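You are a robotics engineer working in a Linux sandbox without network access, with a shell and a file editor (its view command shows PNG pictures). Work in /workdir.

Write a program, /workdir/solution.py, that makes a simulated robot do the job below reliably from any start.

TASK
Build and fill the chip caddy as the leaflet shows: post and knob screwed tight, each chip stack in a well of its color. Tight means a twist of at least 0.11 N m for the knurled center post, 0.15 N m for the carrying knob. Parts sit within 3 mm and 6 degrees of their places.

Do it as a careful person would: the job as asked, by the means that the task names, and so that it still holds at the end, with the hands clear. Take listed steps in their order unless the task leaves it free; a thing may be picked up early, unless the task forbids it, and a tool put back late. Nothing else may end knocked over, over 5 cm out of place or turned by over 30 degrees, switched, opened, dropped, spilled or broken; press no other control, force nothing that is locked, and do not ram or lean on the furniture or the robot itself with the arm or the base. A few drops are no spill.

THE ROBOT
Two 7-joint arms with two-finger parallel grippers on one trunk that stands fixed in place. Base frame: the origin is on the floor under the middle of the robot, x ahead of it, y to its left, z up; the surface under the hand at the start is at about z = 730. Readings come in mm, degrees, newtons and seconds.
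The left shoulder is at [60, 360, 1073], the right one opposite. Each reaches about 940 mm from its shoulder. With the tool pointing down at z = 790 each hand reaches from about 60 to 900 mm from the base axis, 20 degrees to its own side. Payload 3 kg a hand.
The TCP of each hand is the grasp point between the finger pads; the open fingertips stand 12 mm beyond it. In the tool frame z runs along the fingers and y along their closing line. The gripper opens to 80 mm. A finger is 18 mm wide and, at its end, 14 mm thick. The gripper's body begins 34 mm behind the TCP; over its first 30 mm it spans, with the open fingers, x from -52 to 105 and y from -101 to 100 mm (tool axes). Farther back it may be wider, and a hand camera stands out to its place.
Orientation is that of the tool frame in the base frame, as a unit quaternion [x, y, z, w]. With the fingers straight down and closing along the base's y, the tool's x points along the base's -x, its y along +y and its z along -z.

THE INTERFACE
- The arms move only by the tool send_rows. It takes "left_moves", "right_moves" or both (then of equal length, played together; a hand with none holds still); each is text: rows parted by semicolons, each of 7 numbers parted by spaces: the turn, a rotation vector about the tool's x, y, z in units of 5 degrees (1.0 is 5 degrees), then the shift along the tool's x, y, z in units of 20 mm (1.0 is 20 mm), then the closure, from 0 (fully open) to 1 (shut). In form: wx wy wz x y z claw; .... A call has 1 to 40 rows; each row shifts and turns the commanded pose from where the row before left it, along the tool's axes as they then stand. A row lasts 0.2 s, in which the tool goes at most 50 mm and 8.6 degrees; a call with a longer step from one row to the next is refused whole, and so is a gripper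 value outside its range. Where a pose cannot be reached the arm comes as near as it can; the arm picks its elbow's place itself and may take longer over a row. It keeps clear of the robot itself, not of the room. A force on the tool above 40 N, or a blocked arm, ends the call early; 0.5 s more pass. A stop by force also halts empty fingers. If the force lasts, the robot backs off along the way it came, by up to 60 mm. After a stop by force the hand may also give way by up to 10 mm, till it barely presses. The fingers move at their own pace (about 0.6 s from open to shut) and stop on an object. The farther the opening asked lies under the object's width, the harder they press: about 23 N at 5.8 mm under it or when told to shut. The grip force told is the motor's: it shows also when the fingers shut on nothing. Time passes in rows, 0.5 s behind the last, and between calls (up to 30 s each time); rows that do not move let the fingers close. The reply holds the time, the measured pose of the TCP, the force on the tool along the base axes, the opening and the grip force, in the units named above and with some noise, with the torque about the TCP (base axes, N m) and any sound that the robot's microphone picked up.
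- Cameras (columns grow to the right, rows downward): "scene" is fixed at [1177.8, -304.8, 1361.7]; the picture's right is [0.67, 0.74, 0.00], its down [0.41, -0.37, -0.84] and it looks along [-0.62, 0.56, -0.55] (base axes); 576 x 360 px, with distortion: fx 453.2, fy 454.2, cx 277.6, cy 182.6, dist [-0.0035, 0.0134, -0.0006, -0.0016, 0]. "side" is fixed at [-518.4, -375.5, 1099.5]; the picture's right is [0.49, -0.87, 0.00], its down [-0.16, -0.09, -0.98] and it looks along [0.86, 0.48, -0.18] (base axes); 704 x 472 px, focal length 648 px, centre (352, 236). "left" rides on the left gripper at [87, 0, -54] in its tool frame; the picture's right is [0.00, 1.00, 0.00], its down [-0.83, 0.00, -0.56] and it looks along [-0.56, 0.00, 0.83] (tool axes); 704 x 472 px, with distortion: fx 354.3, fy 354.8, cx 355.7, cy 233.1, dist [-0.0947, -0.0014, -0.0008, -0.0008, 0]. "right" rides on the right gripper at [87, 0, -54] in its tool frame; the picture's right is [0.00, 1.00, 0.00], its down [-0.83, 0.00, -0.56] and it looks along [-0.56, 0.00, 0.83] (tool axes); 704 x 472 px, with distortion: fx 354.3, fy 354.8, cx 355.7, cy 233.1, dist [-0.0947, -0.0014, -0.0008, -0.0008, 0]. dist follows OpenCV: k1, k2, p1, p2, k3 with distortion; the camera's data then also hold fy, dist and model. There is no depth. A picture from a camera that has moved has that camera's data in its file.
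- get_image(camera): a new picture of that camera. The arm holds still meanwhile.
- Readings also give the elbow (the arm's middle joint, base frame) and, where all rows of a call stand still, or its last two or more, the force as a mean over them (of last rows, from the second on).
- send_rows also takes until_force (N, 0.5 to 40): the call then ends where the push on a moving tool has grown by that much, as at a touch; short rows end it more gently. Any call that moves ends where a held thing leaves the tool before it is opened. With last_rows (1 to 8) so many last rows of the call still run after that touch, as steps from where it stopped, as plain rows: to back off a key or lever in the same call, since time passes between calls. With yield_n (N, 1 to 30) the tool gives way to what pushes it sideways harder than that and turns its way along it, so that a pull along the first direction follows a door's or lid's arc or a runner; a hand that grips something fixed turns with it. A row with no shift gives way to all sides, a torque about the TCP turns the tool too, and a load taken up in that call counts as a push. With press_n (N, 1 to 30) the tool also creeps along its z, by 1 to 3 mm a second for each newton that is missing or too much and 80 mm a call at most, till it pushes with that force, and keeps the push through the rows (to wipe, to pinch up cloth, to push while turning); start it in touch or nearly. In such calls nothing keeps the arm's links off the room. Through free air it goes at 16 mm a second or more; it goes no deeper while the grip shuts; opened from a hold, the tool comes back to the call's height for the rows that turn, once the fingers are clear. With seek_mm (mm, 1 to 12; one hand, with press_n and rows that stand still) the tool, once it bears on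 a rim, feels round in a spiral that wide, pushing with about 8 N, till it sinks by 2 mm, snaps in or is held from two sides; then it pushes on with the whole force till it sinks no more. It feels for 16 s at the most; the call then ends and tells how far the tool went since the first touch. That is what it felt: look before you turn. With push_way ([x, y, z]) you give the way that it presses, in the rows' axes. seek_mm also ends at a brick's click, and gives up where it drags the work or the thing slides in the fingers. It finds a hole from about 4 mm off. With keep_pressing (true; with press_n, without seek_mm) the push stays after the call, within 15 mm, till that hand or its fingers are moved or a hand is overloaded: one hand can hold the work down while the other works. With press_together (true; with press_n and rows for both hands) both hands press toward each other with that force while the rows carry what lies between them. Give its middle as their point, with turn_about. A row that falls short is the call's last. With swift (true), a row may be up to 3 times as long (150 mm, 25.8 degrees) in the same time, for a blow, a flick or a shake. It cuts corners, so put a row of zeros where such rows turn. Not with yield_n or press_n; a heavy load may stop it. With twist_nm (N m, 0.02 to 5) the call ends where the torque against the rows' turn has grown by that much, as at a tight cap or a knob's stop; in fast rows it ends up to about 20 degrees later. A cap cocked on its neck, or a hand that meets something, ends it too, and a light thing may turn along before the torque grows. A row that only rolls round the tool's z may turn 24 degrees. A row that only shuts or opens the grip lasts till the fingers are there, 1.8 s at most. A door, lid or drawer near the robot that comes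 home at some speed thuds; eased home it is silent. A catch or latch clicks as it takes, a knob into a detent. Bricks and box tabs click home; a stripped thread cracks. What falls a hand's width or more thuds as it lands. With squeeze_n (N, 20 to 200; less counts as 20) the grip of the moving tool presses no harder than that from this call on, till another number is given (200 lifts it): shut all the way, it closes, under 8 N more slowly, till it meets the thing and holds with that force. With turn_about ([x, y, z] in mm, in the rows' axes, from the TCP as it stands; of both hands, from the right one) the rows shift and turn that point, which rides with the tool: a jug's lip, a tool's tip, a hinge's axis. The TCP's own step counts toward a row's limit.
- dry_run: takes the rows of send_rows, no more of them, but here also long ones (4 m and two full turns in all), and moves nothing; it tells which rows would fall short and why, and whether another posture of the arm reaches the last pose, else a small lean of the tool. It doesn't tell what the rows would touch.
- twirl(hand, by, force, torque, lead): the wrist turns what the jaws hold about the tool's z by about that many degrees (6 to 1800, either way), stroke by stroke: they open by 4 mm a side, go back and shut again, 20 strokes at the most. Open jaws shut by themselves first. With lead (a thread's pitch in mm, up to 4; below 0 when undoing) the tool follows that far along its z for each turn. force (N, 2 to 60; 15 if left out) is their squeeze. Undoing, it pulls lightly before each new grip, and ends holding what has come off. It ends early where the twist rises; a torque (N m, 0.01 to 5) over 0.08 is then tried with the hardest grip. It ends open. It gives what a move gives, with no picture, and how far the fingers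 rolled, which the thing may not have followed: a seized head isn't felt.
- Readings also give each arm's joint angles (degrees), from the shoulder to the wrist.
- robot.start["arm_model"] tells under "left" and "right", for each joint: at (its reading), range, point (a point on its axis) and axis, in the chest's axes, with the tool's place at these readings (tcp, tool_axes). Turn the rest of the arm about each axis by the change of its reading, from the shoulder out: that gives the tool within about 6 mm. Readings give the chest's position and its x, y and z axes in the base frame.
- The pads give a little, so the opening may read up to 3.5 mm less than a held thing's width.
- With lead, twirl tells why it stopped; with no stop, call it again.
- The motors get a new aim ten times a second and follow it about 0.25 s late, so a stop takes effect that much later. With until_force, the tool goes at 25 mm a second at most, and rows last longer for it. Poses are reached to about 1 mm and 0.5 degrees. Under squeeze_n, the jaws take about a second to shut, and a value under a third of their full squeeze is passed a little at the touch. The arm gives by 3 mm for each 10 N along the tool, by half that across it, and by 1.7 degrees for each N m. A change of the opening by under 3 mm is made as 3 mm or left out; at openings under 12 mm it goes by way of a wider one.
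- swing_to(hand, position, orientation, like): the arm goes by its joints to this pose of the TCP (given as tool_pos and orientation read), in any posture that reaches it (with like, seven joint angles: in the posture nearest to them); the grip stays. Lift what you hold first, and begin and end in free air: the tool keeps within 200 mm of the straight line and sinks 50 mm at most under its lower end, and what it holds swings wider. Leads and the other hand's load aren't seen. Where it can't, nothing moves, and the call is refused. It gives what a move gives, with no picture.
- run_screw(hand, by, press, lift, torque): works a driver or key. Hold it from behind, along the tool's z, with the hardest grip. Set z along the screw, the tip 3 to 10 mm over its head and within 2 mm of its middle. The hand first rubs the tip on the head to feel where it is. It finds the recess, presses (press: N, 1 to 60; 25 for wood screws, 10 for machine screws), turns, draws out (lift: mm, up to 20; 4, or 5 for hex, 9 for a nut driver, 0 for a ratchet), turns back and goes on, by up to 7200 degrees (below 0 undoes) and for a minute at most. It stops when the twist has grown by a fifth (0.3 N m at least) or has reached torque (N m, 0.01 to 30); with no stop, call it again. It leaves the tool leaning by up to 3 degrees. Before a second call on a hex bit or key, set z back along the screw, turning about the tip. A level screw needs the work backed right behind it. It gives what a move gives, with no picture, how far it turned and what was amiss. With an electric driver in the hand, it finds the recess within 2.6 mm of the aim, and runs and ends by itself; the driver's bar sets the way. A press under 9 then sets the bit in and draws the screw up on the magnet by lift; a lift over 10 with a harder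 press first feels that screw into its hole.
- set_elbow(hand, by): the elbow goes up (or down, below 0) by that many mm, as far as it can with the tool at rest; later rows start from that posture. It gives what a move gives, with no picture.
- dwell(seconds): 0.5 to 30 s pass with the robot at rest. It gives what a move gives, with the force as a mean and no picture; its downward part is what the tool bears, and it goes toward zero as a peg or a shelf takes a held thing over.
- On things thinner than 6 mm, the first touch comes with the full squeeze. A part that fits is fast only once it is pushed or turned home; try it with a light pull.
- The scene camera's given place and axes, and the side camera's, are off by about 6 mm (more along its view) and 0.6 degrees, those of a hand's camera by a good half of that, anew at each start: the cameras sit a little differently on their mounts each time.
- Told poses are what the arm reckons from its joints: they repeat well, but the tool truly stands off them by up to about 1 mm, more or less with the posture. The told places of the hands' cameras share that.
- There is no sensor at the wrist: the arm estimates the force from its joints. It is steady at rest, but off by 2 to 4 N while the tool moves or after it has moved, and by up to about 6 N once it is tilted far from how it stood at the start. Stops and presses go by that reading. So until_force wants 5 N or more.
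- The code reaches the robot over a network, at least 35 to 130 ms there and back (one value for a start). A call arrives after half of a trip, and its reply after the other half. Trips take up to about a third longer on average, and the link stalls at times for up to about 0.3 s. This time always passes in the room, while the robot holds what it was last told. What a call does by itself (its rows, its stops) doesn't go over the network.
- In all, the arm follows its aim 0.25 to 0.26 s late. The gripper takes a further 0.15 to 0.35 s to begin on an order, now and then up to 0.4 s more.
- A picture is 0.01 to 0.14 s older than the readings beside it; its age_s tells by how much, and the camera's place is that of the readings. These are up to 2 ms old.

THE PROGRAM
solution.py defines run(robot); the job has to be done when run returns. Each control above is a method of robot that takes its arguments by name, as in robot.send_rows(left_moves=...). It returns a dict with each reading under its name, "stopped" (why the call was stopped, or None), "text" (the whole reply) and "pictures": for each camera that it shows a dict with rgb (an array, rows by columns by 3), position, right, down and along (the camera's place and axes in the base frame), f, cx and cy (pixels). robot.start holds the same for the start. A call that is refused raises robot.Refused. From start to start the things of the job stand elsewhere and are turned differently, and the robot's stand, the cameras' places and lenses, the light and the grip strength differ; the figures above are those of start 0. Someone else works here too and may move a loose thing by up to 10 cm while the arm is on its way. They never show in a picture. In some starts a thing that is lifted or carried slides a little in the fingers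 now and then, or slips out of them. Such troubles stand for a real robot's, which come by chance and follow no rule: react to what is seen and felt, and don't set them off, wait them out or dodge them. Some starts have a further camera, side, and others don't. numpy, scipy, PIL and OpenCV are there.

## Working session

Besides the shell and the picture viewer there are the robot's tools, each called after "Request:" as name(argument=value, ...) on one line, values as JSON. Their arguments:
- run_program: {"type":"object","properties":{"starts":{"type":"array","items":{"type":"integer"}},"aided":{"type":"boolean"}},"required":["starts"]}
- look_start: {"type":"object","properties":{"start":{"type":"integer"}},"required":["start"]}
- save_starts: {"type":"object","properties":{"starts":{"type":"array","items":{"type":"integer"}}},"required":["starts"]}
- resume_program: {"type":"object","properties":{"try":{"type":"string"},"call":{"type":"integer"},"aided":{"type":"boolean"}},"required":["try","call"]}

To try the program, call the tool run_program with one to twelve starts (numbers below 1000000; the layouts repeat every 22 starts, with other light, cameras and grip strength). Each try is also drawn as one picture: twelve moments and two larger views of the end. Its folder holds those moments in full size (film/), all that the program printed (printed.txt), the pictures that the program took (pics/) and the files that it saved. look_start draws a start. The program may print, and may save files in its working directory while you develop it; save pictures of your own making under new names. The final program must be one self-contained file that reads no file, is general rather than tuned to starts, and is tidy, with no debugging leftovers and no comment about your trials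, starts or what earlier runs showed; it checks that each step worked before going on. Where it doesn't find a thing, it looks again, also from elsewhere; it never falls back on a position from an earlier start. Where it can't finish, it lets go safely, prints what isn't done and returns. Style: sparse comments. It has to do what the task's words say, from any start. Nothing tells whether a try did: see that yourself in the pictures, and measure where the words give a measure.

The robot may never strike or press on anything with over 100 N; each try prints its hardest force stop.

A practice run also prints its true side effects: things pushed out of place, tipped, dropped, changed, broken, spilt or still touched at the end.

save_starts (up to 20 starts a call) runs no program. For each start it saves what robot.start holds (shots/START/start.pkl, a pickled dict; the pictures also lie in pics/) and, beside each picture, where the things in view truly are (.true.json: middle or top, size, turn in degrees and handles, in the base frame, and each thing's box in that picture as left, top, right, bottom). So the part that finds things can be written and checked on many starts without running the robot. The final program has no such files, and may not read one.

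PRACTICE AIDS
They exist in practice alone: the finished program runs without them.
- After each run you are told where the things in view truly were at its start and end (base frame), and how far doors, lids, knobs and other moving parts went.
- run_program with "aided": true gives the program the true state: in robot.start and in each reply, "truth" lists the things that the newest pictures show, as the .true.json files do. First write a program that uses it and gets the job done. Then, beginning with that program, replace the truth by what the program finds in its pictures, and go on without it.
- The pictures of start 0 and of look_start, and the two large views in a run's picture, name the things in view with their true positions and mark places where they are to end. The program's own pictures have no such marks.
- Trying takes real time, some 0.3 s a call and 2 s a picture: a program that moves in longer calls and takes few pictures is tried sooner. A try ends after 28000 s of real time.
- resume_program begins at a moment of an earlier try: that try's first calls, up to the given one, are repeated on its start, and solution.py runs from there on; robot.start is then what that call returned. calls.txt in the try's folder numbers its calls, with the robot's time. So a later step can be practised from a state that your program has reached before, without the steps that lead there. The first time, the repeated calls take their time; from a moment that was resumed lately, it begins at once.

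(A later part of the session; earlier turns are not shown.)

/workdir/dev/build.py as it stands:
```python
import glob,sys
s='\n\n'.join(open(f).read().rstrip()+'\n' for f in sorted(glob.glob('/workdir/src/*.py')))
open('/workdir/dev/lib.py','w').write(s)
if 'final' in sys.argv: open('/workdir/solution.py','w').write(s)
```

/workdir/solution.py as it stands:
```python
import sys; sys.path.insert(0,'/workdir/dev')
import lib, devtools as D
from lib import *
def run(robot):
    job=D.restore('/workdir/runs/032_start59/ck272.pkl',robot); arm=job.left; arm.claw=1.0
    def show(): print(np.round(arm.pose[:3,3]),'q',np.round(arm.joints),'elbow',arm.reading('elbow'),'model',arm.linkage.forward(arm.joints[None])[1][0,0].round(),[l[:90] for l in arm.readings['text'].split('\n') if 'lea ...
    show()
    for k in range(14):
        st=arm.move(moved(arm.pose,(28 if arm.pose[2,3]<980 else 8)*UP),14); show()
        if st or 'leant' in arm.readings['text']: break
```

```bash
cd /workdir; ls; wc -l src/*.py; cat dev/full.sh; cat dev/t_route.py
```

```text
dev
pics
runs
shots
solution.py
src
start0
v
  109 src/00_head.py
  180 src/10_shapes.py
   97 src/20_view.py
  101 src/25_fit.py
   66 src/30_linkage.py
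  172 src/40_arm.py
  237 src/50_find.py
  106 src/55_relief.py
   55 src/60_plan.py
   57 src/62_route.py
  267 src/65_moves.py
  464 src/70_job.py
 1911 total
#!/bin/bash
# full.sh [maxset] [stopexpr]: solution.py runs the whole job with logging
cat > /workdir/solution.py <<F
import sys; sys.path.insert(0,'/workdir/dev')
import lib, devtools as D
from lib import *
def run(robot):
    D.instrument(); D.STOP=lambda s,step: ${2:-False}; D.MAXSET[0]=${1:-4}
    try: lib.run(robot)
    except D.Stop: print('stopped')
F
cd /workdir; python3 dev/build.py
from t_plan import *
import lib, devtools as D
from multiprocessing import Pool
def put_arm(arm,T,j):
    r=arm.readings; s=arm.side
    r[s+'_tool_pos']=T[:3,3]; r[s+'_orientation']=Rotation.from_matrix(T[:3,:3]).as_quat(); r[s+'_joint angles']=j
def go(arm,room,g,T,j,out,tag):
    (j,),(c,)=arm.postures(T[None],None,j,2) if j is not None else arm.postures(T[None],room)
    for a in range(4):
        r=Router(arm,room,g,a).route(T,j)
        if r: break
    if not r: out.append(tag+' NO ROUTE')
    elif a or len(r)>2: out.append('%s a%d z%s'%(tag,a,[int(s.tool[2,3]) for s in r]))
    put_arm(arm,T,j)
def one(s):
    parts,ter,arms=world(s); T=parts[0].place; parts[0].seat=np.eye(4); out=['== %d'%s]; g=T[2,3]-29
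    for step in STEPS:
        seats=[Part(n,T@l,l) for n,l in step]; n=0
        while seats and n<12:
            n+=1; cand=[p for p in parts if p.seat is None and any(p.name==x.name for x in seats)]
            try: x=Planner(ter,parts,arms,0).next_move(cand,seats)
            except Trouble as e:
                out.append('FAIL %s'%e); pickle.dump(([(p.name,p.place,p.seat is not None) for p in parts],[(x.name,x.place) for x in seats],arms[0].readings),open('/tmp/fail%d.pkl'%s,'wb')); parts=[p for p in parts if p not in cand]; break
            arm=x.arm; other=[a for a in arms if a is not arm][0]; room=Room(ter,parts); nm=x.part.name[:3]
            if x.cost>9: out.append(nm+' '+desc(x))
            P=pose(DOWN,PARKS[other.side])
            if apart(other.pose,P)[0]>10: go(other,room,g,P,None,out,'park '+other.side)
            go(arm,room,g,moved(x.pick,70*UP),x.pick_joints,out,nm+' to')
            up=moved(x.pick,35*UP); put_arm(arm,up,arm.postures(up[None],None,x.pick_joints,2)[0][0])
            arm.load,arm.grasp=x.part,x.grasp; room=Room(ter,[p for p in parts if p is not x.part])
            go(arm,room,g,moved(x.put,((x.target.seat is not None)*ENTRIES[x.part.shape][0][0]+24)*UP),x.put_joints,out,nm+' carry')
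            arm.load=None; up=moved(x.put,70*UP); put_arm(arm,up,arm.postures(up[None],None,x.put_joints,2)[0][0])
            x.part.place=x.target.place; x.part.seat=x.target.seat
            if x.target in seats: seats.remove(x.target)
    return '; '.join(out)
if __name__=='__main__':
    for r in Pool(2).imap(one,[int(a) for a in sys.argv[1:]] or STARTS): print(r,flush=True)
```

```bash
cd /workdir; cat src/00_head.py src/10_shapes.py src/40_arm.py
```

```text
"""Builds and fills the chip caddy: post, pillars, guide plate, decks, chip stacks, knob.

Lengths are in mm and angles in degrees; poses are 4x4 matrices in the robot's base frame.
"""
import itertools
from collections import namedtuple
from contextlib import suppress
from functools import cached_property, lru_cache, partial

import cv2
import numpy as np
from scipy.ndimage import gaussian_filter
from scipy.optimize import linear_sum_assignment
from scipy.spatial import cKDTree
from scipy.spatial.transform import Rotation

X, Y, UP = np.eye(3)
TABLE = np.array([[200.0, -300.0], [1040.0, 560.0]])  # corners of the area that is searched
TABLE_HEIGHT = 730.0


class Trouble(Exception):
    """A step did not work out as planned."""


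class Refusal(Trouble):
    """A move could not be begun; nothing was disturbed."""


# ---------------------------------------------------------------- geometry

def unit(v):
    v = np.asarray(v, float)
    return v / np.maximum(np.linalg.norm(v, axis=-1, keepdims=True), 1e-12)


def rotation(vector):
    return Rotation.from_rotvec(vector, degrees=True).as_matrix()


def rotation_vector(R):
    return Rotation.from_matrix(R).as_rotvec(degrees=True)


def turn(axis, angle):
    return rotation(np.multiply.outer(angle, axis))


def pose(R=np.eye(3), p=(0, 0, 0)):
    R, p = np.asarray(R, float), np.asarray(p, float)
    T = np.zeros(np.broadcast_shapes(R.shape[:-2], p.shape[:-1]) + (4, 4))
    T[..., :3, :3], T[..., :3, 3], T[..., 3, 3] = R, p, 1
    return T


def inverse(T):
    R = np.swapaxes(T[..., :3, :3], -1, -2)
    return pose(R, -(R @ T[..., :3, 3:])[..., 0])


def carry(T, points):
    return points @ np.swapaxes(T[..., :3, :3], -1, -2) + T[..., None, :3, 3]


def moved(T, shift):
    return pose(T[..., :3, :3], T[..., :3, 3] + shift)


def apart(A, B):
    """The distance and the angle between two poses."""
    return np.array([np.linalg.norm(A[:3, 3] - B[:3, 3]), np.linalg.norm(rotation_vector(A[:3, :3].T @ B[:3, :3]))])


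def angle(a, b):
    return np.degrees(np.arccos(np.clip(np.sum(unit(a) * unit(b), -1), -1, 1)))


def angle_about(axis, a, b):
    return np.degrees(np.arctan2(np.cross(a, b) @ axis, np.sum(a * b, -1) - (a @ axis) * (b @ axis)))


def along(z, x=None):
    """A rotation with the given z axis and its x axis near the given direction."""
    z = unit(z)
    if x is None:
        x = np.where(np.abs(z[..., 2:]) > 0.8, X, UP)
    y = unit(np.cross(z, x))
    return np.stack([np.cross(y, z), y, np.broadcast_to(z, y.shape)], -1)


def between(A, B, share):
    swing = rotation_vector(A[:3, :3].T @ B[:3, :3])
    return pose(A[:3, :3] @ turn(swing, share), A[:3, 3] + np.multiply.outer(share, B[:3, 3] - A[:3, 3]))


def grid(*axes):
    return np.stack(np.meshgrid(*axes, indexing="ij"), -1).reshape(-1, len(axes)).astype(float)


def span(low, high, step):
    return np.linspace(low, high, int(np.ceil(abs(high - low) / step)) + 1)


def circle(count, phase=0.0):
    a = np.radians(phase + np.arange(count) * 360 / count)
    return np.stack([np.cos(a), np.sin(a), 0 * a], -1)


DOWN = np.diag([-1.0, 1.0, -1.0])
# ---------------------------------------------------------------- shapes of the parts

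def rod(radius, low, high, at=(0, 0)):
    return [at[0], at[1], low, high, radius, 0]


def block(half_x, half_y, low, high, at=(0, 0)):
    return [at[0], at[1], low, high, half_x, half_y]


def crossings(solids, origin, rays):
    """Where rays enter and leave the side walls, and the end planes, of upright rods and blocks."""
    x, y, low, high, half_x, half_y = solids.T
    dx, dy, dz = np.where(np.abs(rays) < 1e-9, 1e-9, rays).T[..., None]
    x, y = x - origin[0], y - origin[1]
    a, b = dx * dx + dy * dy, x * dx + y * dy
    root = np.sqrt(np.maximum(b * b - a * (x * x + y * y - half_x * half_x), 0))
    enter, leave = (b - root) / a, (b + root) / a
    if half_y.any():
        wide, deep = half_x / np.abs(dx), half_y / np.abs(dy)
        enter = np.where(half_y > 0, np.maximum(x / dx - wide, y / dy - deep), enter)
        leave = np.where(half_y > 0, np.minimum(x / dx + wide, y / dy + deep), leave)
    bottom, top = (low - origin[2]) / dz, (high - origin[2]) / dz
    return enter, leave, np.minimum(bottom, top), np.maximum(bottom, top)


def rims(solid, step):
    """Points on the sharp edges of a solid, with the edges' directions."""
    x, y, low, high, half_x, half_y = solid
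    if not half_y:
        ring = circle(int(np.clip(6.3 * half_x / step, 16, 120)))
        return [np.c_[ring * half_x + (x, y, z), np.cross(UP, ring)] for z in (low, high)]
    half, lines = np.array([half_x, half_y, (high - low) / 2]), []
    for k, way in enumerate(np.eye(3)):
        points = grid(*[span(1.5 - h, h - 1.5, step) if i == k else (-h, h) for i, h in enumerate(half)])
        lines.append(np.c_[points + (x, y, (low + high) / 2), np.tile(way, (len(points), 1))])
    return lines


def filling(solid, step):
    """Points all through a solid, its faces included."""
    x, y, low, high, half_x, half_y = solid
    if half_y:
        flat = grid(span(-half_x, half_x, step), span(-half_y, half_y, step), [0])
    else:
        flat = np.concatenate([r * circle(int(6.3 * r / step) + 1) for r in span(0, half_x, step)])
    return np.concatenate([flat + (x, y, z) for z in span(low, high, step)])


class Shape:
    """A union of upright rods and blocks, less some holes; z is the part's own axis."""

    def __init__(self, solids, holes=(), step=3.0):
        self.solids, self.holes, self.step = np.array(solids, float), np.array(holes, float), step
        self.edges = np.concatenate([edge for solid in (*solids, *holes) for edge in rims(solid, step)])
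        self.low, self.high = self.solids[:, 2].min(), self.solids[:, 3].max()
        self.middle = UP * (self.low + self.high) / 2
        self.reversal = pose(turn(X, 180), 2 * self.middle)
        self.radius = np.hypot(*self.edges[:, :2].T).max()
        self.size = np.linalg.norm(self.edges[:, :3] - self.middle, axis=1).max()

    @cached_property
    def body(self):
        """Points close together on and near the surface."""
        points = np.concatenate([filling(solid, 1.4) for solid in self.solids])
        return points[self.distance(points).min(1) > -1]

    @cached_property
    def core(self):
        """Points spread through the inside."""
        points = np.concatenate([filling(solid, 3.5) for solid in self.solids])
        return points[self.distance(points).min(1) < -1]

    def distance(self, points):
        """How far each point lies outside each solid; below zero within it."""
        x, y, low, high, half_x, half_y = self.solids.T
        x, y, z = np.abs(points[..., :1] - x), np.abs(points[..., 1:2] - y), points[..., 2:]
        aside = np.where(half_y > 0, np.maximum(x - half_x, y - half_y), np.hypot(x, y) - half_x)
        return np.maximum(aside, np.maximum(low - z, z - high))

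    def hit(self, origin, rays):
        """How far along each ray the shape is met."""
        enter, leave, first, last = crossings(self.solids, origin, rays)
        enter = np.maximum(enter, first)
        reach = np.where((enter < np.minimum(leave, last)) & (enter > 0), enter, np.inf).min(1)
        if len(self.holes):
            enter, leave, first, last = crossings(self.holes, origin, rays)
            reach[((enter < first) & (last < leave) & (reach[:, None] > first - 1e-6)).any(1)] = np.inf
        return reach

    def outline(self, eye):
        """Points of the silhouette as seen from the eye, and the directions that lead out of it."""
        edges = [self.edges]
        for x, y, low, high, radius, _ in self.solids[self.solids[:, 5] == 0]:
            toward = np.arctan2(eye[1] - y, eye[0] - x)
            aside = np.arccos(radius / max(np.hypot(eye[0] - x, eye[1] - y), radius))
            for a in (toward - aside, toward + aside):
                limb = grid([x + radius * np.cos(a)], [y + radius * np.sin(a)],
                            span(low + 0.7, high - 0.7, self.step * 0.7))
                edges.append(np.c_[limb, np.tile(UP, (len(limb), 1))])
        points, tangents = np.hsplit(np.concatenate(edges), 2)
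        across = unit(np.cross(points - eye, tangents))
        ahead, behind = (np.isfinite(self.hit(eye, points - eye + side * across)) for side in (0.2, -0.2))
        return points[ahead != behind], np.where(behind[:, None], across, -across)[ahead != behind]


WELLS = list(zip(["white", "red", "green", "blue"] * 2, 78 * circle(8)))
SOCKETS = 95 * circle(4, 22.5)
POCKETS = 29.7 * circle(2, 90)
MAT, BASE_HEIGHT, WELL_DEPTH, POCKET_DEPTH, SOCKET_DEPTH, PLATE_LEVEL = 9.0, 20.0, 8.4, 8.4, 6.2, 36.8

BASE = Shape([rod(108, -BASE_HEIGHT, 0), rod(3.7, 0, 13)],
             [rod(20.4, -WELL_DEPTH, 0, at) for _, at in WELLS], step=4)
PLATE = Shape([rod(107.5, 0, 5), rod(11, 5, 24)],
              [rod(20.7, 0, 5, at) for _, at in WELLS] + [rod(4.5, 0, 5, at) for at in SOCKETS]
              + [block(30.5, 10.2, 0, 5, at) for at in POCKETS], step=5)
POST = Shape([rod(11.7, 0, 34.5), rod(3.8, 34.5, 69)], step=2)
PILLAR = Shape([rod(3.75, 0, 8), rod(6.75, 8, 43), rod(3.75, 43, 51)], step=1.6)
KNOB = Shape([rod(10.7, 0, 13), rod(7.5, 13, 41), rod(14, 42.5, 46), rod(18.7, 46, 61), rod(13, 61, 64)], step=2)
STACK = Shape([rod(19.5, 0, 83)])
DECK = Shape([block(29, 9, 0, 89)])

# Sections of a finger along the tool's z: z, half width, inner and outer face from the half opening.
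FINGER = [(12, 9, 0, 14), (-5, 9, 0, 14), (-5.1, 9, 7, 14), (-23, 11, 10, 25), (-36, 14, 4, 30)]
PAD, PAD_MIDDLE = 8.5, 3.5  # half the size of a finger's pad, and its place along the tool


class Part:
    """A part of the caddy, where it was last seen; its seat is its pose on the base, once it is there."""

    def __init__(self, name, place, seat=None):
        self.name, self.place, self.seat = name, place, seat
        self.shape, self.materials = KINDS[name][:2]
        self.quality = 0.0

    @property
    def centre(self):
        return carry(self.place, self.shape.middle[None])[0]

    @property
    def tilt(self):
        return angle(self.place[:3, 2], UP)

    @property
    def lowest(self):
        return carry(self.place, self.shape.edges[:, :3])[:, 2].min()

    @property
    def body(self):
        return carry(self.place, self.shape.body)

    @property
    def reversible(self):
        return self.shape in (PILLAR, STACK, DECK)

    def put_upright(self):
        """Names the lower end of a part whose ends are alike its foot."""
        if self.reversible and self.tilt > 140:
            self.place = self.place @ self.shape.reversal

    def offset(self, place):
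        """How far the part's middle is from where it would be at this place, and by what angle it is turned."""
        own, other = self.place[:3, :3], place[:3, :3]
        swing = angle(own[:, 2], other[:, 2])
        if self.shape in (DECK, PLATE):
            swing = max(swing, 90 - abs(90 - angle(own[:, 0], other[:, 0])))
        return np.array([np.linalg.norm(self.centre - carry(place, self.shape.middle[None])[0]), swing])

    def distance(self, points):
        return self.shape.distance(carry(inverse(self.place), points)).min(-1)

    def overlaps(self, other):
        return np.mean(other.distance(carry(self.place, self.shape.core)) < 0) > 0.15


# Shape, the material of each of its solids, and how many there are.
KINDS = {"base": (BASE, ["wood", "brass"], 1), "plate": (PLATE, ["black"] * 2, 1),
         **{f"{colour} stack": (STACK, [colour], 2) for colour in ("red", "green", "blue", "white")},
         "deck": (DECK, ["purple"], 2), "knob": (KNOB, ["brass"] * 2 + ["wood"] * 3, 1),
         "post": (POST, ["brass"] * 2, 1), "pillar": (PILLAR, ["brass"] * 3, 4)}
# ---------------------------------------------------------------- arm control

# The joints are kept between these angles: the elbow stays bent and the wrist does not flip over.
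EASY_JOINTS = np.array([[-140, -180, -140, 20, -140, -8, -360], [140, 180, 140, 168, 140, 180, 360]])


class Arm:
    """One arm with its gripper and camera; the readings are shared by both arms."""

    def __init__(self, robot, side, readings):
        self.robot, self.side, self.readings = robot, side, readings
        chest = pose(np.array(readings["chest axes"]).T, readings["chest position"])
        self.linkage = Linkage(readings["arm_model"][side], chest)
        self.camera = inverse(self.pose) @ camera_pose(readings["pictures"][side])
        self.mount, self.white = np.eye(4), None
        self.claw, self.load, self.grasp, self.origin = 0.0, None, None, None

    def reading(self, name):
        return self.readings[f"{self.side}_{name}"]

    @property
    def pose(self):
        return pose(Rotation.from_quat(self.reading("orientation")).as_matrix(), self.reading("tool_pos"))

    @property
    def joints(self):
        return np.array(self.reading("joint angles"))

    @property
    def opening(self):
        return self.reading("grip_width")

    def postures(self, tools, room=None, near=None, step=4.0):
        """For each tool pose the best joint angles, or those that the arm drifts to from near ones, and their cost."""
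        linkage = self.linkage
        joints, which = linkage.postures(tools, step)
        spare = np.minimum(joints - linkage.low, linkage.high - joints)
        margin = 7 if near is None else 2
        usable = ((spare > margin) & (joints > EASY_JOINTS[0] + margin) & (joints < EASY_JOINTS[1] - margin)).all(1)
        joints, which, spare = joints[usable], which[usable], spare[usable]
        links = linkage.forward(joints)[1]
        elbow = (links[:, 0] - linkage.shoulder) * (1, np.sign(linkage.shoulder[1]), 1)
        change = np.abs(joints - np.broadcast_to(self.joints if near is None else near, (len(tools), 7))[which]).max(1)
        cost = (np.sum(ramp(spare, 35, 7) ** 2, 1) * 1.5 + ramp(joints[:, 3], 68, 27) ** 3 * 6
                + ramp(joints[:, 5], 25, 0) + ramp(joints[:, 3], 148, 162) * 2 + ramp(elbow[:, 2], 260, -60) * 2
                + ramp(elbow[:, 1], 40, 200) * 2 + ramp(elbow[:, 1], -160, -300) * 2
                + change / (300 if near is None else 12))
        blocked = np.where(room.admits(links, 62 if near is None else 52), 0, np.inf) if room else 0
        order = np.lexsort((cost + blocked if near is None else cost, which))
        reached, first = np.unique(which[order], return_index=True)
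        best, costs = np.zeros((len(tools), 7)), np.full(len(tools), np.inf)
        best[reached], costs[reached] = joints[order[first]], (cost + blocked)[order[first]]
        return best, costs

    def call(self, control, **arguments):
        try:
            reply = getattr(self.robot, control)(**arguments)
        except self.robot.Refused as reason:
            raise Refusal(f"{control} was refused: {reason}")
        self.readings.update(reply)
        if self.load:
            self.load.place = self.pose @ inverse(self.grasp)
            if self.opening < 3 or self.reading("grip_force") < 3:
                name, self.load = self.load.name, None
                raise Trouble(f"the {name} slipped out of the hand")
        return reply.get("stopped")

    def send(self, rows, **options):
        """Plays the rows; tells why they were stopped, if they were."""
        for first in range(0, len(rows), 40):
            text = ";".join(" ".join(f"{v:.5f}" for v in (*row, self.claw)) for row in rows[first:first + 40])
            stopped = self.call("send_rows", **{f"{self.side}_moves": text}, **options)
            if stopped:
                return stopped
        return None

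    def move(self, goal, step=30.0, gently=0.0, **options):
        """Goes straight to the goal, over the last so many mm in short rows."""
        start = self.pose
        distance, swing = apart(start, goal)
        slow = min(gently / max(distance, 1e-6), 1)
        shares = np.unique(np.r_[span(0, 1 - slow, 1 / max(distance / step, swing / 6, 1)),
                                 span(1 - slow, 1, 1 / max(distance / 1.6, swing / 6, 1))])
        path = between(start, goal, shares)
        steps = inverse(path[:-1]) @ path[1:]
        return self.send(np.c_[rotation_vector(steps[:, :3, :3]) / 5, steps[:, :3, 3] / 20], **options)

    def go(self, goal, within=4.0, step=30.0):
        """Goes through free air to the goal, and makes up for what the joints lag behind."""
        for _ in range(2):
            stopped = self.move(goal, step)
            if stopped or apart(self.pose, goal)[0] < within:
                break
        if stopped or np.any(apart(self.pose, goal) > (4, 3)):
            raise Trouble(f"the {self.side} hand did not get where it was sent")

    def feel(self, goal, enough, gently=12.0, short=np.inf):
        """Goes toward the goal till it is near enough, or stops no nearer than before; tells how far short it is."""
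        for _ in range(5):
            self.move(goal, 5, gently, until_force=6)
            before, short = short, apart(self.pose, goal)[0]
            if short < enough or before - short < 0.55:
                break
        return short

    def rise(self, by, step=12.0):
        self.go(moved(self.pose, by * UP), step=step)

    def touch_down(self, tool, start, enough, last=np.inf):
        """Comes down on a pose from so high above it till something bears; tells how high above it that is."""
        climb = tool[2, 3] + start - self.pose[2, 3]
        if climb > 2.5:
            self.rise(climb)
        self.go(moved(tool, start * UP), within=0.9)
        return self.feel(moved(tool, -10 * UP), enough + 10, np.inf, last + 10) - 10

    def hold(self, rows=1, **options):
        return self.send(np.zeros((rows, 6)), **options)

    def open_to(self, width, **options):
        self.claw, self.load = float(np.clip(1 - width / 80, 0, 1)), None
        if abs(self.opening - width) > 1:
            self.hold(**options)

    def roll(self, by, step, spare=35, **options):
        """Turns about the tool's axis, as far as that keeps the wrist so many degrees from its end."""
        linkage = self.linkage
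        end = linkage.high if by * linkage.axis[6] @ linkage.home[:3, 2] > 0 else linkage.low
        size = np.clip(abs(end[6] - self.joints[6]) - spare, 0, abs(by))
        count = int(size / step) + 1
        return self.send(np.tile((0, 0, np.sign(by) * size / count / 5, 0, 0, 0), (count, 1)), **options)

    def screw(self, tool, floor, least):
        """Turns what stands between the fingers, following it down to a height, till it bears a twist; tells that."""
        width = self.opening
        for _ in range(18):
            self.go(tool, within=1)
            self.roll(-250, 23)
            # A light grip slips before the thread comes to harm; the push keeps the base from turning along.
            self.open_to(0, squeeze_n=22)
            start = self.pose
            seated = self.roll(240, 15.1, press_n=8, twist_nm=0.15)
            if seated:
                self.roll(20, 2.1, 12, press_n=10)
            height = max(tool[2, 3] + self.pose[2, 3] - start[2, 3] + 0.25, floor)
            tool, twist = moved(self.pose, (height - self.pose[2, 3]) * UP), self.reading("torque")[2]
            self.open_to(width, squeeze_n=200)
            twist -= self.reading("torque")[2]
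            self.send(np.array([(0, 0, 0, 0, 0, -3.2 / 20)]))
            if seated and twist > least:
                return twist
        return 0.0

    def swing(self, goal, joints):
        """Goes by the joints; tells whether the robot found a way."""
        try:
            stopped = self.call("swing_to", hand=self.side, position=goal[:3, 3].tolist(), like=joints.tolist(),
                                orientation=Rotation.from_matrix(goal[:3, :3]).as_quat().tolist())
        except Refusal:
            return False
        if stopped:
            raise Trouble(f"the {self.side} arm was stopped on its way")
        return True

    def picture(self):
        self.call("get_image", camera=self.side)
        return View(self.readings["pictures"][self.side], self)

    def aimed(self, eye, target, heading):
        """The tool pose that puts the camera at the eye, with the fingers toward the heading."""
        R = along(np.subtract(target, eye), np.cross(heading, np.subtract(target, eye)))
        return pose(R, eye) @ inverse(self.camera)
```

```bash
cd /workdir; cat src/60_plan.py src/62_route.py src/65_moves.py
```

```text
# ---------------------------------------------------------------- room for the hand

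def shell(low, high, step):
    """Points on the faces of a box."""
    points = grid(*[span(a, b, step) for a, b in zip(low, high)])
    return points[((points == low) | (points == high)).any(1)]


# The gripper's body, the box on its back, the camera's bracket and the camera, in the tool frame.
HAND = np.concatenate([shell((-32, -101, -100), (32, 101, -34), 10), shell((-52, -18, -78), (-32, 18, -40), 9),
                       shell((32, -16, -78), (84, 16, -56), 9),
                       carry(pose(turn(Y, -34), (86, 0, -60)), shell((-13, -17, -13), (13, 17, 13), 8))])
HAND = np.concatenate([HAND[(HAND[:, 2] > -80) | (np.abs(HAND[:, 0]) == 32)], grid(span(-32, 32, 4), [0], [-34])])


@lru_cache
def finger_points(opening):
    sections = np.array(FINGER[::-1], float)
    points = []
    for z in span(*sections[[0, -1], 0], 4):
        half, inner, outer = (np.interp(z, sections[:, 0], column) for column in sections.T[1:])
        ring = grid(span(-half, half, 4.5), span(inner, outer, 4.7) + opening / 2, [z])
        points.append(ring[(np.abs(ring[:, 0]) == half) | np.isin(ring[:, 1], ring[[0, -1], 1]) | (z == FINGER[0][0])])
    return np.concatenate([np.concatenate(points) * (1, side, 1) for side in (1, -1)])


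class Room:
    """The terrain with parts on it. Hands and parts come and go straight up and down."""

    def __init__(self, terrain, parts):
        self.terrain = terrain
        heights = terrain.fixed.copy()
        for part in parts:
            terrain.stamp(heights, part.body)
        self.widened = {margin: cv2.dilate(heights, disc(margin / terrain.CELL)) for margin in (2, 6, 10, 16)}
        self.widened[44] = cv2.dilate(heights, np.ones((45, 45)))

    def gap(self, points, margin):
        """How far the lowest of each set of points is above what lies within the margin of them."""
        return np.min(points[..., 2] - self.widened[margin][self.terrain.cells(points)], -1)

    def admits(self, links, spare=62):
        """Whether the points along each forearm stay clear of the wall, and so far above all else."""
        return (self.gap(links, 44) > spare) & (links[..., 1].max(-1) < self.terrain.wall - 28)

    def crowding(self, tools, opening, own):
        """The cost of how little room the hand has at each pose, beside a part of the given heights."""
        terrain, fingers = self.terrain, finger_points(opening)
        points = carry(tools.astype(np.float32), np.concatenate([fingers, HAND]).astype(np.float32))
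        cells, z = np.ravel_multi_index(terrain.cells(points), terrain.SIZE), points[..., 2]
        finger, hand = ({margin: np.min(z[:, which] - self.widened[margin].take(cells[:, which]), 1) for margin in margins}
                        for which, margins in ((np.s_[:len(fingers)], (2, 6, 10)), (np.s_[len(fingers):], (6, 10, 16))))
        cost = (2 * (finger[6] < 0) + 0.6 * (finger[10] < 0) + 1.5 * (hand[10] < 8) + 0.4 * (hand[16] < 14)
                + np.max(terrain.litter.take(cells) * (z < terrain.level.take(cells) + 11), 1))
        return np.where((finger[2] < 0) | (hand[6] < 4) | (np.min(z - own.take(cells), 1) < 1.5), np.inf, cost)
# ---------------------------------------------------------------- ways through the air

Stop = namedtuple("Stop", "tool joints")


class Router:
    """Finds stops between which the arm's joints can go straight; each attempt tries other ones."""

    def __init__(self, arm, room, ground, attempt):
        self.arm, self.room, self.ground, self.attempt = arm, room, ground, attempt
        self.points = np.concatenate([HAND[::2], finger_points(round(arm.opening))[::3]])
        if arm.load:
            self.points = np.concatenate([self.points, carry(inverse(arm.grasp), arm.load.shape.edges[::3, :3])])

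    def is_clear(self, start, end):
        count = int(np.abs(end.joints - start.joints).max() / 1.5) + 2
        tools, links = self.arm.linkage.forward(np.linspace(start.joints, end.joints, count))
        path = tools[:, :3, 3]
        stray = np.linalg.norm(np.cross(path - path[0], unit(path[-1] - path[0] + 0.01)), axis=1).max()
        return (stray < 160 and path[:, 2].min() > min(path[[0, -1], 2]) - 35 and self.room.admits(links).all()
                and self.room.gap(carry(tools, self.points), (16, 16, 10, 6)[self.attempt]).min() > 22 - 4 * self.attempt)

    def above(self, tool, joints):
        """Stops at and straight above a pose that keep near this posture, the lowest first."""
        stops = []
        for z in np.unique(np.maximum(self.ground + np.array([0, 125, 150, 180, 220, 270, 330]), tool[2, 3])):
            raised = moved(tool, (z - tool[2, 3]) * UP)
            (found,), (cost,) = self.arm.postures(raised[None], self.room, joints, 2)
            if not np.isfinite(cost) or np.abs(found - joints).max() > 60:
                break
            joints = found
            stops.append(Stop(raised, joints))
        high = [stop for stop in stops if stop.tool[2, 3] > self.ground + 124 + 50 * self.attempt]
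        return high or stops[-1:] or [Stop(tool, joints)]

    def waypoints(self, stop):
        """A few stops in open air that have a clear way to this one, the nearest first."""
        random = np.random.default_rng(self.attempt)
        places = random.uniform((330, 0, self.ground + 200), (640, 1.1, self.ground + 420), (120, 3))
        tools = pose(turn(UP, random.uniform(0, 360, 120)) @ DOWN, places * (1, self.arm.linkage.shoulder[1], 1))
        joints, cost = self.arm.postures(tools, self.room, stop.joints, 8)
        stops = (Stop(tools[k], joints[k]) for k in np.argsort(cost) if np.isfinite(cost[k]))
        return list(itertools.islice((other for other in stops if self.is_clear(stop, other)), 8))

    def detours(self, start, end):
        """Routes by way of one or two stops in open air, the shortest first."""
        firsts, lasts = self.waypoints(start), self.waypoints(end)
        routes = ([[start, stop, end] for stop in firsts + lasts]
                  + [[start, first, last, end] for first in firsts for last in lasts])
        yield from sorted(routes, key=lambda stops: sum(np.abs(a.joints - b.joints).max() + 20
                                                        for a, b in zip(stops, stops[1:])))

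    def route(self, goal, joints):
        starts, ends = self.above(self.arm.pose, self.arm.joints), self.above(goal, joints)
        pairs = [[starts[min(k, len(starts) - 1)], ends[min(k, len(ends) - 1)]] for k in range(max(len(starts), len(ends)))]
        routes = itertools.chain(pairs if self.attempt < 2 else (), self.detours(*pairs[:3][-1]), self.detours(*pairs[-1]))
        return next((route for route in routes if all(map(self.is_clear, route, route[1:]))), None)
# ---------------------------------------------------------------- planning

GAPE, RELEASE = 10, 6  # how much wider than a part the fingers are before they take it, and after they let go
HOVER = 70  # from how far above a part the hand looks at it

# For each shape: the heights at which the pads may hold it, how far past its axis they may reach instead of all the
# way, the height of its balance point, and a cost per mm from there.
GRIPS = {STACK: ((42, 54, 64, 70, 76), (8,), 41.5, 0.03), DECK: ((45, 58, 68, 75, 80), (7.5,), 44.5, 0.015),
         PILLAR: ((25, 30, 34, 37), (6, 4.5), 25.5, 0), POST: ((12, 18, 25, 29, 33.8, 47, 58), (10, 8, 4.5), 20, 0.04),
         KNOB: ((27, 51, 53.5), (9, 5), 35, 0), PLATE: ((16.5,), (), 3, 0)}

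# Ways to hold a part: the tool's poses in its frame, the widths held, how much wider the fingers come, and the costs.
Grasps = namedtuple("Grasps", "poses widths gapes costs")


def one_grasp(place, width):
    return Grasps(place[None], np.array([width]), np.array([GAPE]), np.zeros(1))


@lru_cache
def grasps_of(shape, fine):
    heights, bites, balance, weight = GRIPS[shape]
    flat = shape is DECK
    leans = (12, 25, 38, 45, 52, 58, 64, 70, 76, 82, 90, 100, 115, 135) if fine else (15, 30, 45, 60, 75, 90)
    leans = [0] if shape is PLATE else [0, *leans, *np.negative(leans)]
    sides = (0, 90) if flat else range(0, 180, 15) if shape is PLATE else (0,)
    found = []
    for side, lean, height in itertools.product(sides, leans, heights):
        sine, cosine = np.abs([np.sin(np.radians(lean)), np.cos(np.radians(lean))])
        solid = next(solid for solid in shape.solids if solid[2] < height < solid[3])
        width = 2 * solid[5 if flat and side == 0 else 4]
        axis = np.outer(np.arange(solid[2], solid[3], 0.25), UP)
        deepest = PAD * (sine + cosine)
        for bite in [deepest] + [bite for bite in bites if bite < deepest - 1 and abs(lean) > 35]:
            pads = pose(turn(Y, lean) @ DOWN, ((deepest - bite) * np.sign(lean), 0, height))
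            tool = pose(turn(UP, side)) @ pads @ pose(p=-PAD_MIDDLE * UP)
            touching = 0.25 * np.sum(np.abs(carry(inverse(pads), axis)).max(1) < PAD)
            if touching > 8 and shape.distance(carry(tool, np.r_[HAND, finger_points(width + 2)])).min() > 0.5:
                cost = (4 * ramp(touching, 16, 8) ** 2 + (flat and side == 0) + weight * abs(height - balance) * (0.2 + sine)
                        + (bite < deepest) * (3 * ramp(bite, 11, 6) ** 2 + 3 * ramp(bite, 6, 4.5)))
                found += [(tool, width, GAPE, cost), (tool, width, GAPE / 2, cost + 4)][:1 + (fine and abs(lean) > 70)]
    return Grasps(*map(np.array, zip(*found)))


class Access:
    """For each grasp of a part at a place, the best tool pose and posture of each arm, and their cost."""

    def __init__(self, part, room, arms, picking, grasps, step=7.5, whim=None, among=True):
        self.part, self.grasps = part, grasps
        frame, spins = part.place, np.arange(0.0, 360, 180 if part.shape in (DECK, PLATE) else step)
        if len(spins) > 2 and part.tilt > 2:
            frame = pose(along(frame[:3, 2], UP), frame[:3, 3])
        frames = frame @ pose(turn(UP, spins))
        if picking and part.reversible:
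            frames = np.concatenate([frames, frames @ part.shape.reversal])
        tools = frames[None] @ grasps.poses[:, None]
        tilt = angle(tools[..., :3, 2], -UP)
        roll = np.abs(angle(tools[..., :3, 1], UP) - 90)
        cost = np.where((tilt < 92) & (roll < 24) & np.reshape(among, (-1, 1)),
                        (0.5 if picking else 1) * (tilt / 45) ** 2 + roll / 8, np.inf)
        if whim:
            cost += whim(cost.shape)
        own = np.zeros(room.terrain.SIZE, np.float32)
        if picking:
            room.terrain.stamp(own, part.body)
        openings = grasps.widths + (grasps.gapes if picking else RELEASE)
        for opening in np.unique(openings):
            chosen = np.argwhere(np.isfinite(cost) & (openings == opening)[:, None])
            for some in np.array_split(chosen, len(chosen) // 300 + 1):
                cost[tuple(some.T)] += room.crowding(tools[tuple(some.T)], opening, own)

        # Poses that differ by only a few mm share one look at the arm's posture.
        chosen = np.isfinite(cost)
        keys = np.c_[tools[chosen][:, :3, :2].reshape(-1, 6) * 50, tools[chosen][:, :3, 3] / 12].round()
        _, first, alike = np.unique(keys, axis=0, return_index=True, return_inverse=True)
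        distinct, self.ways = tools[chosen][first], {}
        for arm in arms:
            joints, total = np.zeros(cost.shape + (7,)), cost.copy()
            found, strain = arm.postures(distinct, room, step=10)

            # Close to the shoulder the hand may be unable to rise.
            cramped = np.flatnonzero(np.isfinite(strain) & ((found[:, 3] > 135) | (found[:, 5] < 0)))
            higher, risen = arm.postures(moved(distinct[cramped], (HOVER + 20) * UP), room, found[cramped], 10)
            drift = np.abs(higher - found[cramped]).max(1)
            strain[cramped] += np.where(np.isfinite(risen) & (drift < 50), 1.5 * ramp(drift, 20, 50), np.inf)
            joints[chosen] = found[alike]
            total[chosen] += strain[alike] + 0.35 * (arm.side == "right")
            best = np.arange(len(cost)), total.argmin(1)
            self.ways[arm] = total[best], tools[best], joints[best]
        self.costs = np.min([way[0] for way in self.ways.values()], 0) + grasps.costs
        self.cost = self.costs.min()


class Transfer:
    """The best way to take a part from one place and put it at another with one arm."""

    def __init__(self, source, target):
        self.part, self.target, self.cost = source.part, target.part, np.inf
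        poses, widths, gapes, costs = source.grasps
        for arm, (picking, picks, pick_joints) in source.ways.items():
            putting, puts, put_joints = target.ways[arm]
            total = picking + putting + costs
            k = total.argmin()
            if total[k] < self.cost:
                self.cost, self.arm, self.grasp, self.width, self.gape = total[k], arm, poses[k], widths[k], gapes[k]
                self.pick, self.pick_joints, self.put, self.put_joints = picks[k], pick_joints[k], puts[k], put_joints[k]


def cheapest(transfers):
    return min(transfers, key=lambda transfer: transfer.cost, default=None)


class Planner:
    """Chooses the next move: a part to its seat, or to a spot where it is easier to take, or out of the way."""

    EASY, DETOUR, HARD = 7.0, 3.0, 19.0

    def __init__(self, terrain, parts, arms, setbacks):
        self.terrain, self.parts, self.arms, self.breadth = terrain, parts, arms, 4
        self.room = lru_cache(4)(lambda *gone: Room(terrain, [part for part in parts if part not in gone]))
        random = np.random.default_rng(setbacks)
        self.whim = (lambda shape: random.random(shape) * min(setbacks, 4)) if setbacks else None

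    def access(self, part, picking, fine, gone, among=True):
        return Access(part, self.room(*gone), self.arms, picking, grasps_of(part.shape, fine),
                      7.5 if fine and (picking or part.seat is not None) else 15, self.whim, among)

    def source(self, part, fine, *gone):
        return self.access(part, True, fine, (part, *gone))

    def shift(self, source, rest, fine):
        """The cheapest transfer to a free spot."""
        transfer = Transfer(source, self.access(rest, False, fine, (source.part,), np.isfinite(source.costs)))
        transfer.cost += self.risk(rest)
        return transfer

    def risk(self, rest):
        """The cost of the chance that a part topples, or rolls off the table."""
        if rest.shape is DECK or rest.tilt < 45:
            return 1.5 * (rest.shape is PILLAR)
        way = rest.centre + np.outer(np.arange(-70, 71, 7), unit(np.cross(rest.place[:3, 2], UP)))
        return 1 + 4 * np.any(~self.terrain.firm[self.terrain.cells(way)])

    def spots(self, part, spared):
        """Points of bare ground within easy reach, with as much space around them as there is."""
        terrain = self.terrain
        points = grid(*(np.arange(*ends, 12.0) for ends in TABLE.T), [0])
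        points[:, 2] = terrain.level[terrain.cells(points)]
        tall = cv2.distanceTransform((terrain.fixed < terrain.level + 40).astype(np.uint8), cv2.DIST_L2, 5)
        space = tall[terrain.cells(points)] * terrain.CELL - 30
        for other in self.parts:
            if other is not part:
                radius = np.hypot(*(other.body - other.centre)[:, :2].T).max() + (90 if other is spared else 0)
                space = np.minimum(space, np.hypot(*(points - other.centre)[:, :2].T) - radius)
        reach = np.min([np.hypot(*(points - arm.linkage.shoulder)[:, :2].T) + 60 * (arm.side == "right")
                        for arm in self.arms], 0)
        bare = terrain.room[terrain.cells(points)] - part.shape.radius
        merit = (np.minimum(space, 90) + np.minimum(bare, 30) - ((reach - 520) / 35) ** 2
                 + 20 * (points[:, 2] > points[:, 2].min()))
        merit[(bare < 8) | (space < part.shape.radius + 25) | (reach > 780)] = -np.inf
        while np.isfinite(merit.max()):
            spot = points[merit.argmax()]
            merit[np.linalg.norm(points - spot, axis=1) < 60] = -np.inf
            yield spot

    def rests(self, part, lying, spared=None):
        """The part as it would stand, or lie, at a few free spots."""
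        headings = range(0, 180 if part.reversible else 360, 45) if lying or part.shape is DECK else (0,)
        for spot, heading in itertools.product(itertools.islice(self.spots(part, spared), self.breadth), headings):
            rest = Part(part.name, pose(turn(UP, heading) @ turn(X, lying * (80 if part.shape is KNOB else 90))))
            rest.place = moved(rest.place, spot - (*rest.centre[:2], rest.lowest))
            under = self.terrain.cells(rest.body)
            if np.ptp(self.terrain.level[under]) < 1 and self.terrain.room[under].min() > 5:
                yield rest

    def placing(self, arm, targets):
        """For the part as the arm holds it: the first of the targets that it can go to, the tool's pose and joints."""
        part, self.breadth = arm.load, 8
        standing, lying = (self.rests(part, lying) for lying in (False, True))
        for target in itertools.chain(targets, standing, sorted(lying, key=self.risk), [Part(part.name, arm.origin)]):
            (cost,), (tool,), (joints,) = Access(target, self.room(part), [arm], False,
                                                 one_grasp(arm.grasp, arm.opening)).ways[arm]
            if np.isfinite(cost):
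                return target, tool, joints
        raise Trouble(f"there is no place to put the {part.name}")

    def aside(self, source, fine, spared=None):
        """The cheapest transfer of a part to any free spot."""
        for lying in (False, True) if np.isfinite(source.cost) else ():
            best = cheapest(self.shift(source, rest, fine) for rest in self.rests(source.part, lying, spared))
            if best and np.isfinite(best.cost):
                return best
        return None

    def detour(self, source, targets, fine, limit):
        """The first move of the cheapest way to a seat by way of free spots, and the cost of the whole way."""
        part, best, stands = source.part, None, []
        for rest in self.rests(part, False):
            plain = self.source(rest, False, part)
            onward = min(Transfer(plain, target(False)).cost for target in targets) + self.risk(rest) + self.DETOUR
            if onward + source.cost < limit:
                stands.append((self.access(rest, False, fine, (part,)), onward))
        for stand, onward in stands:
            first = Transfer(source, stand)
            if first.cost + onward < limit:
                best, limit = first, first.cost + onward
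        ends = stands + [(target(fine), 0) for target in targets]
        for rest in self.rests(part, True) if fine and part.tilt > 45 and ends else ():
            if source.cost + self.risk(rest) + 2 * self.DETOUR < limit:
                first = self.shift(source, rest, fine)
                if first.cost + 2 * self.DETOUR < limit:
                    again = self.source(rest, fine, part)
                    cost = first.cost + self.DETOUR + min(Transfer(again, end).cost + onward for end, onward in ends)
                    if cost < limit:
                        best, limit = first, cost
        return best, limit

    def clearing(self, part, depth=2):
        """A transfer that takes one of the part's neighbours out of the hand's way."""
        near = sorted((other for other in self.parts if other is not part and other.shape.size < 100
                       and other.seat is None and np.linalg.norm(other.centre - part.centre) < 190),
                      key=lambda other: -np.linalg.norm(other.centre - part.centre))
        limit = self.source(part, True, *near).cost + 3
        if not np.isfinite(limit):
            return None
        for other in near:
            rest = [gone for gone in near if gone is not other]
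            if self.source(part, True, *rest).cost < limit:
                near = rest
        for fine in (False, True):
            best = cheapest(filter(None, (self.aside(self.source(other, fine), fine, part) for other in near)))
            if best:
                return best
        return cheapest(filter(None, (self.clearing(other, depth - 1) for other in near if depth)))

    def next_move(self, parts, seats):
        """The next transfer toward filling the seats with the parts."""
        best, least = None, np.inf
        gone = parts if len(parts) == 1 else ()
        targets = [lru_cache(partial(self.access, seat, False, gone=gone)) for seat in seats]
        for fine in (False, True):
            sources = [self.source(part, fine) for part in parts]
            table = [[Transfer(source, target(fine)) if source.part.name == seat.name else None
                      for seat, target in zip(seats, targets)] for source in sources]

            # The seats that allow the most grasps are kept for the parts that are hard to take.
            ease = [8 * np.isfinite([way[0] for way in target(fine).ways.values()]).mean() for target in targets]
            pairs = linear_sum_assignment([[min(t.cost + kept, 28) if t else 99 for t, kept in zip(row, ease)]
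                                           for row in table])
            direct = cheapest(filter(None, (table[i][j] for i, j in zip(*pairs))))
            if direct.cost < least:
                best, least = direct, direct.cost
            for source in sorted(sources, key=lambda source: source.cost):
                if least > self.EASY and source.cost + self.DETOUR + 2 < least:
                    own = [target for seat, target in zip(seats, targets) if seat.name == source.part.name]
                    first, least = self.detour(source, own, fine, least)
                    best = first or best
            if least < self.EASY:
                break
        if least > self.HARD:
            best = cheapest(filter(None, map(self.clearing, parts))) or best
        if least > self.HARD and self.breadth < 14 and (best is None or best.cost > self.HARD):
            self.breadth = 14
            return self.next_move(parts, seats)
        if best is None:
            raise Trouble(f"there is no way to bring the {parts[0].name} to its place")
        return best
```

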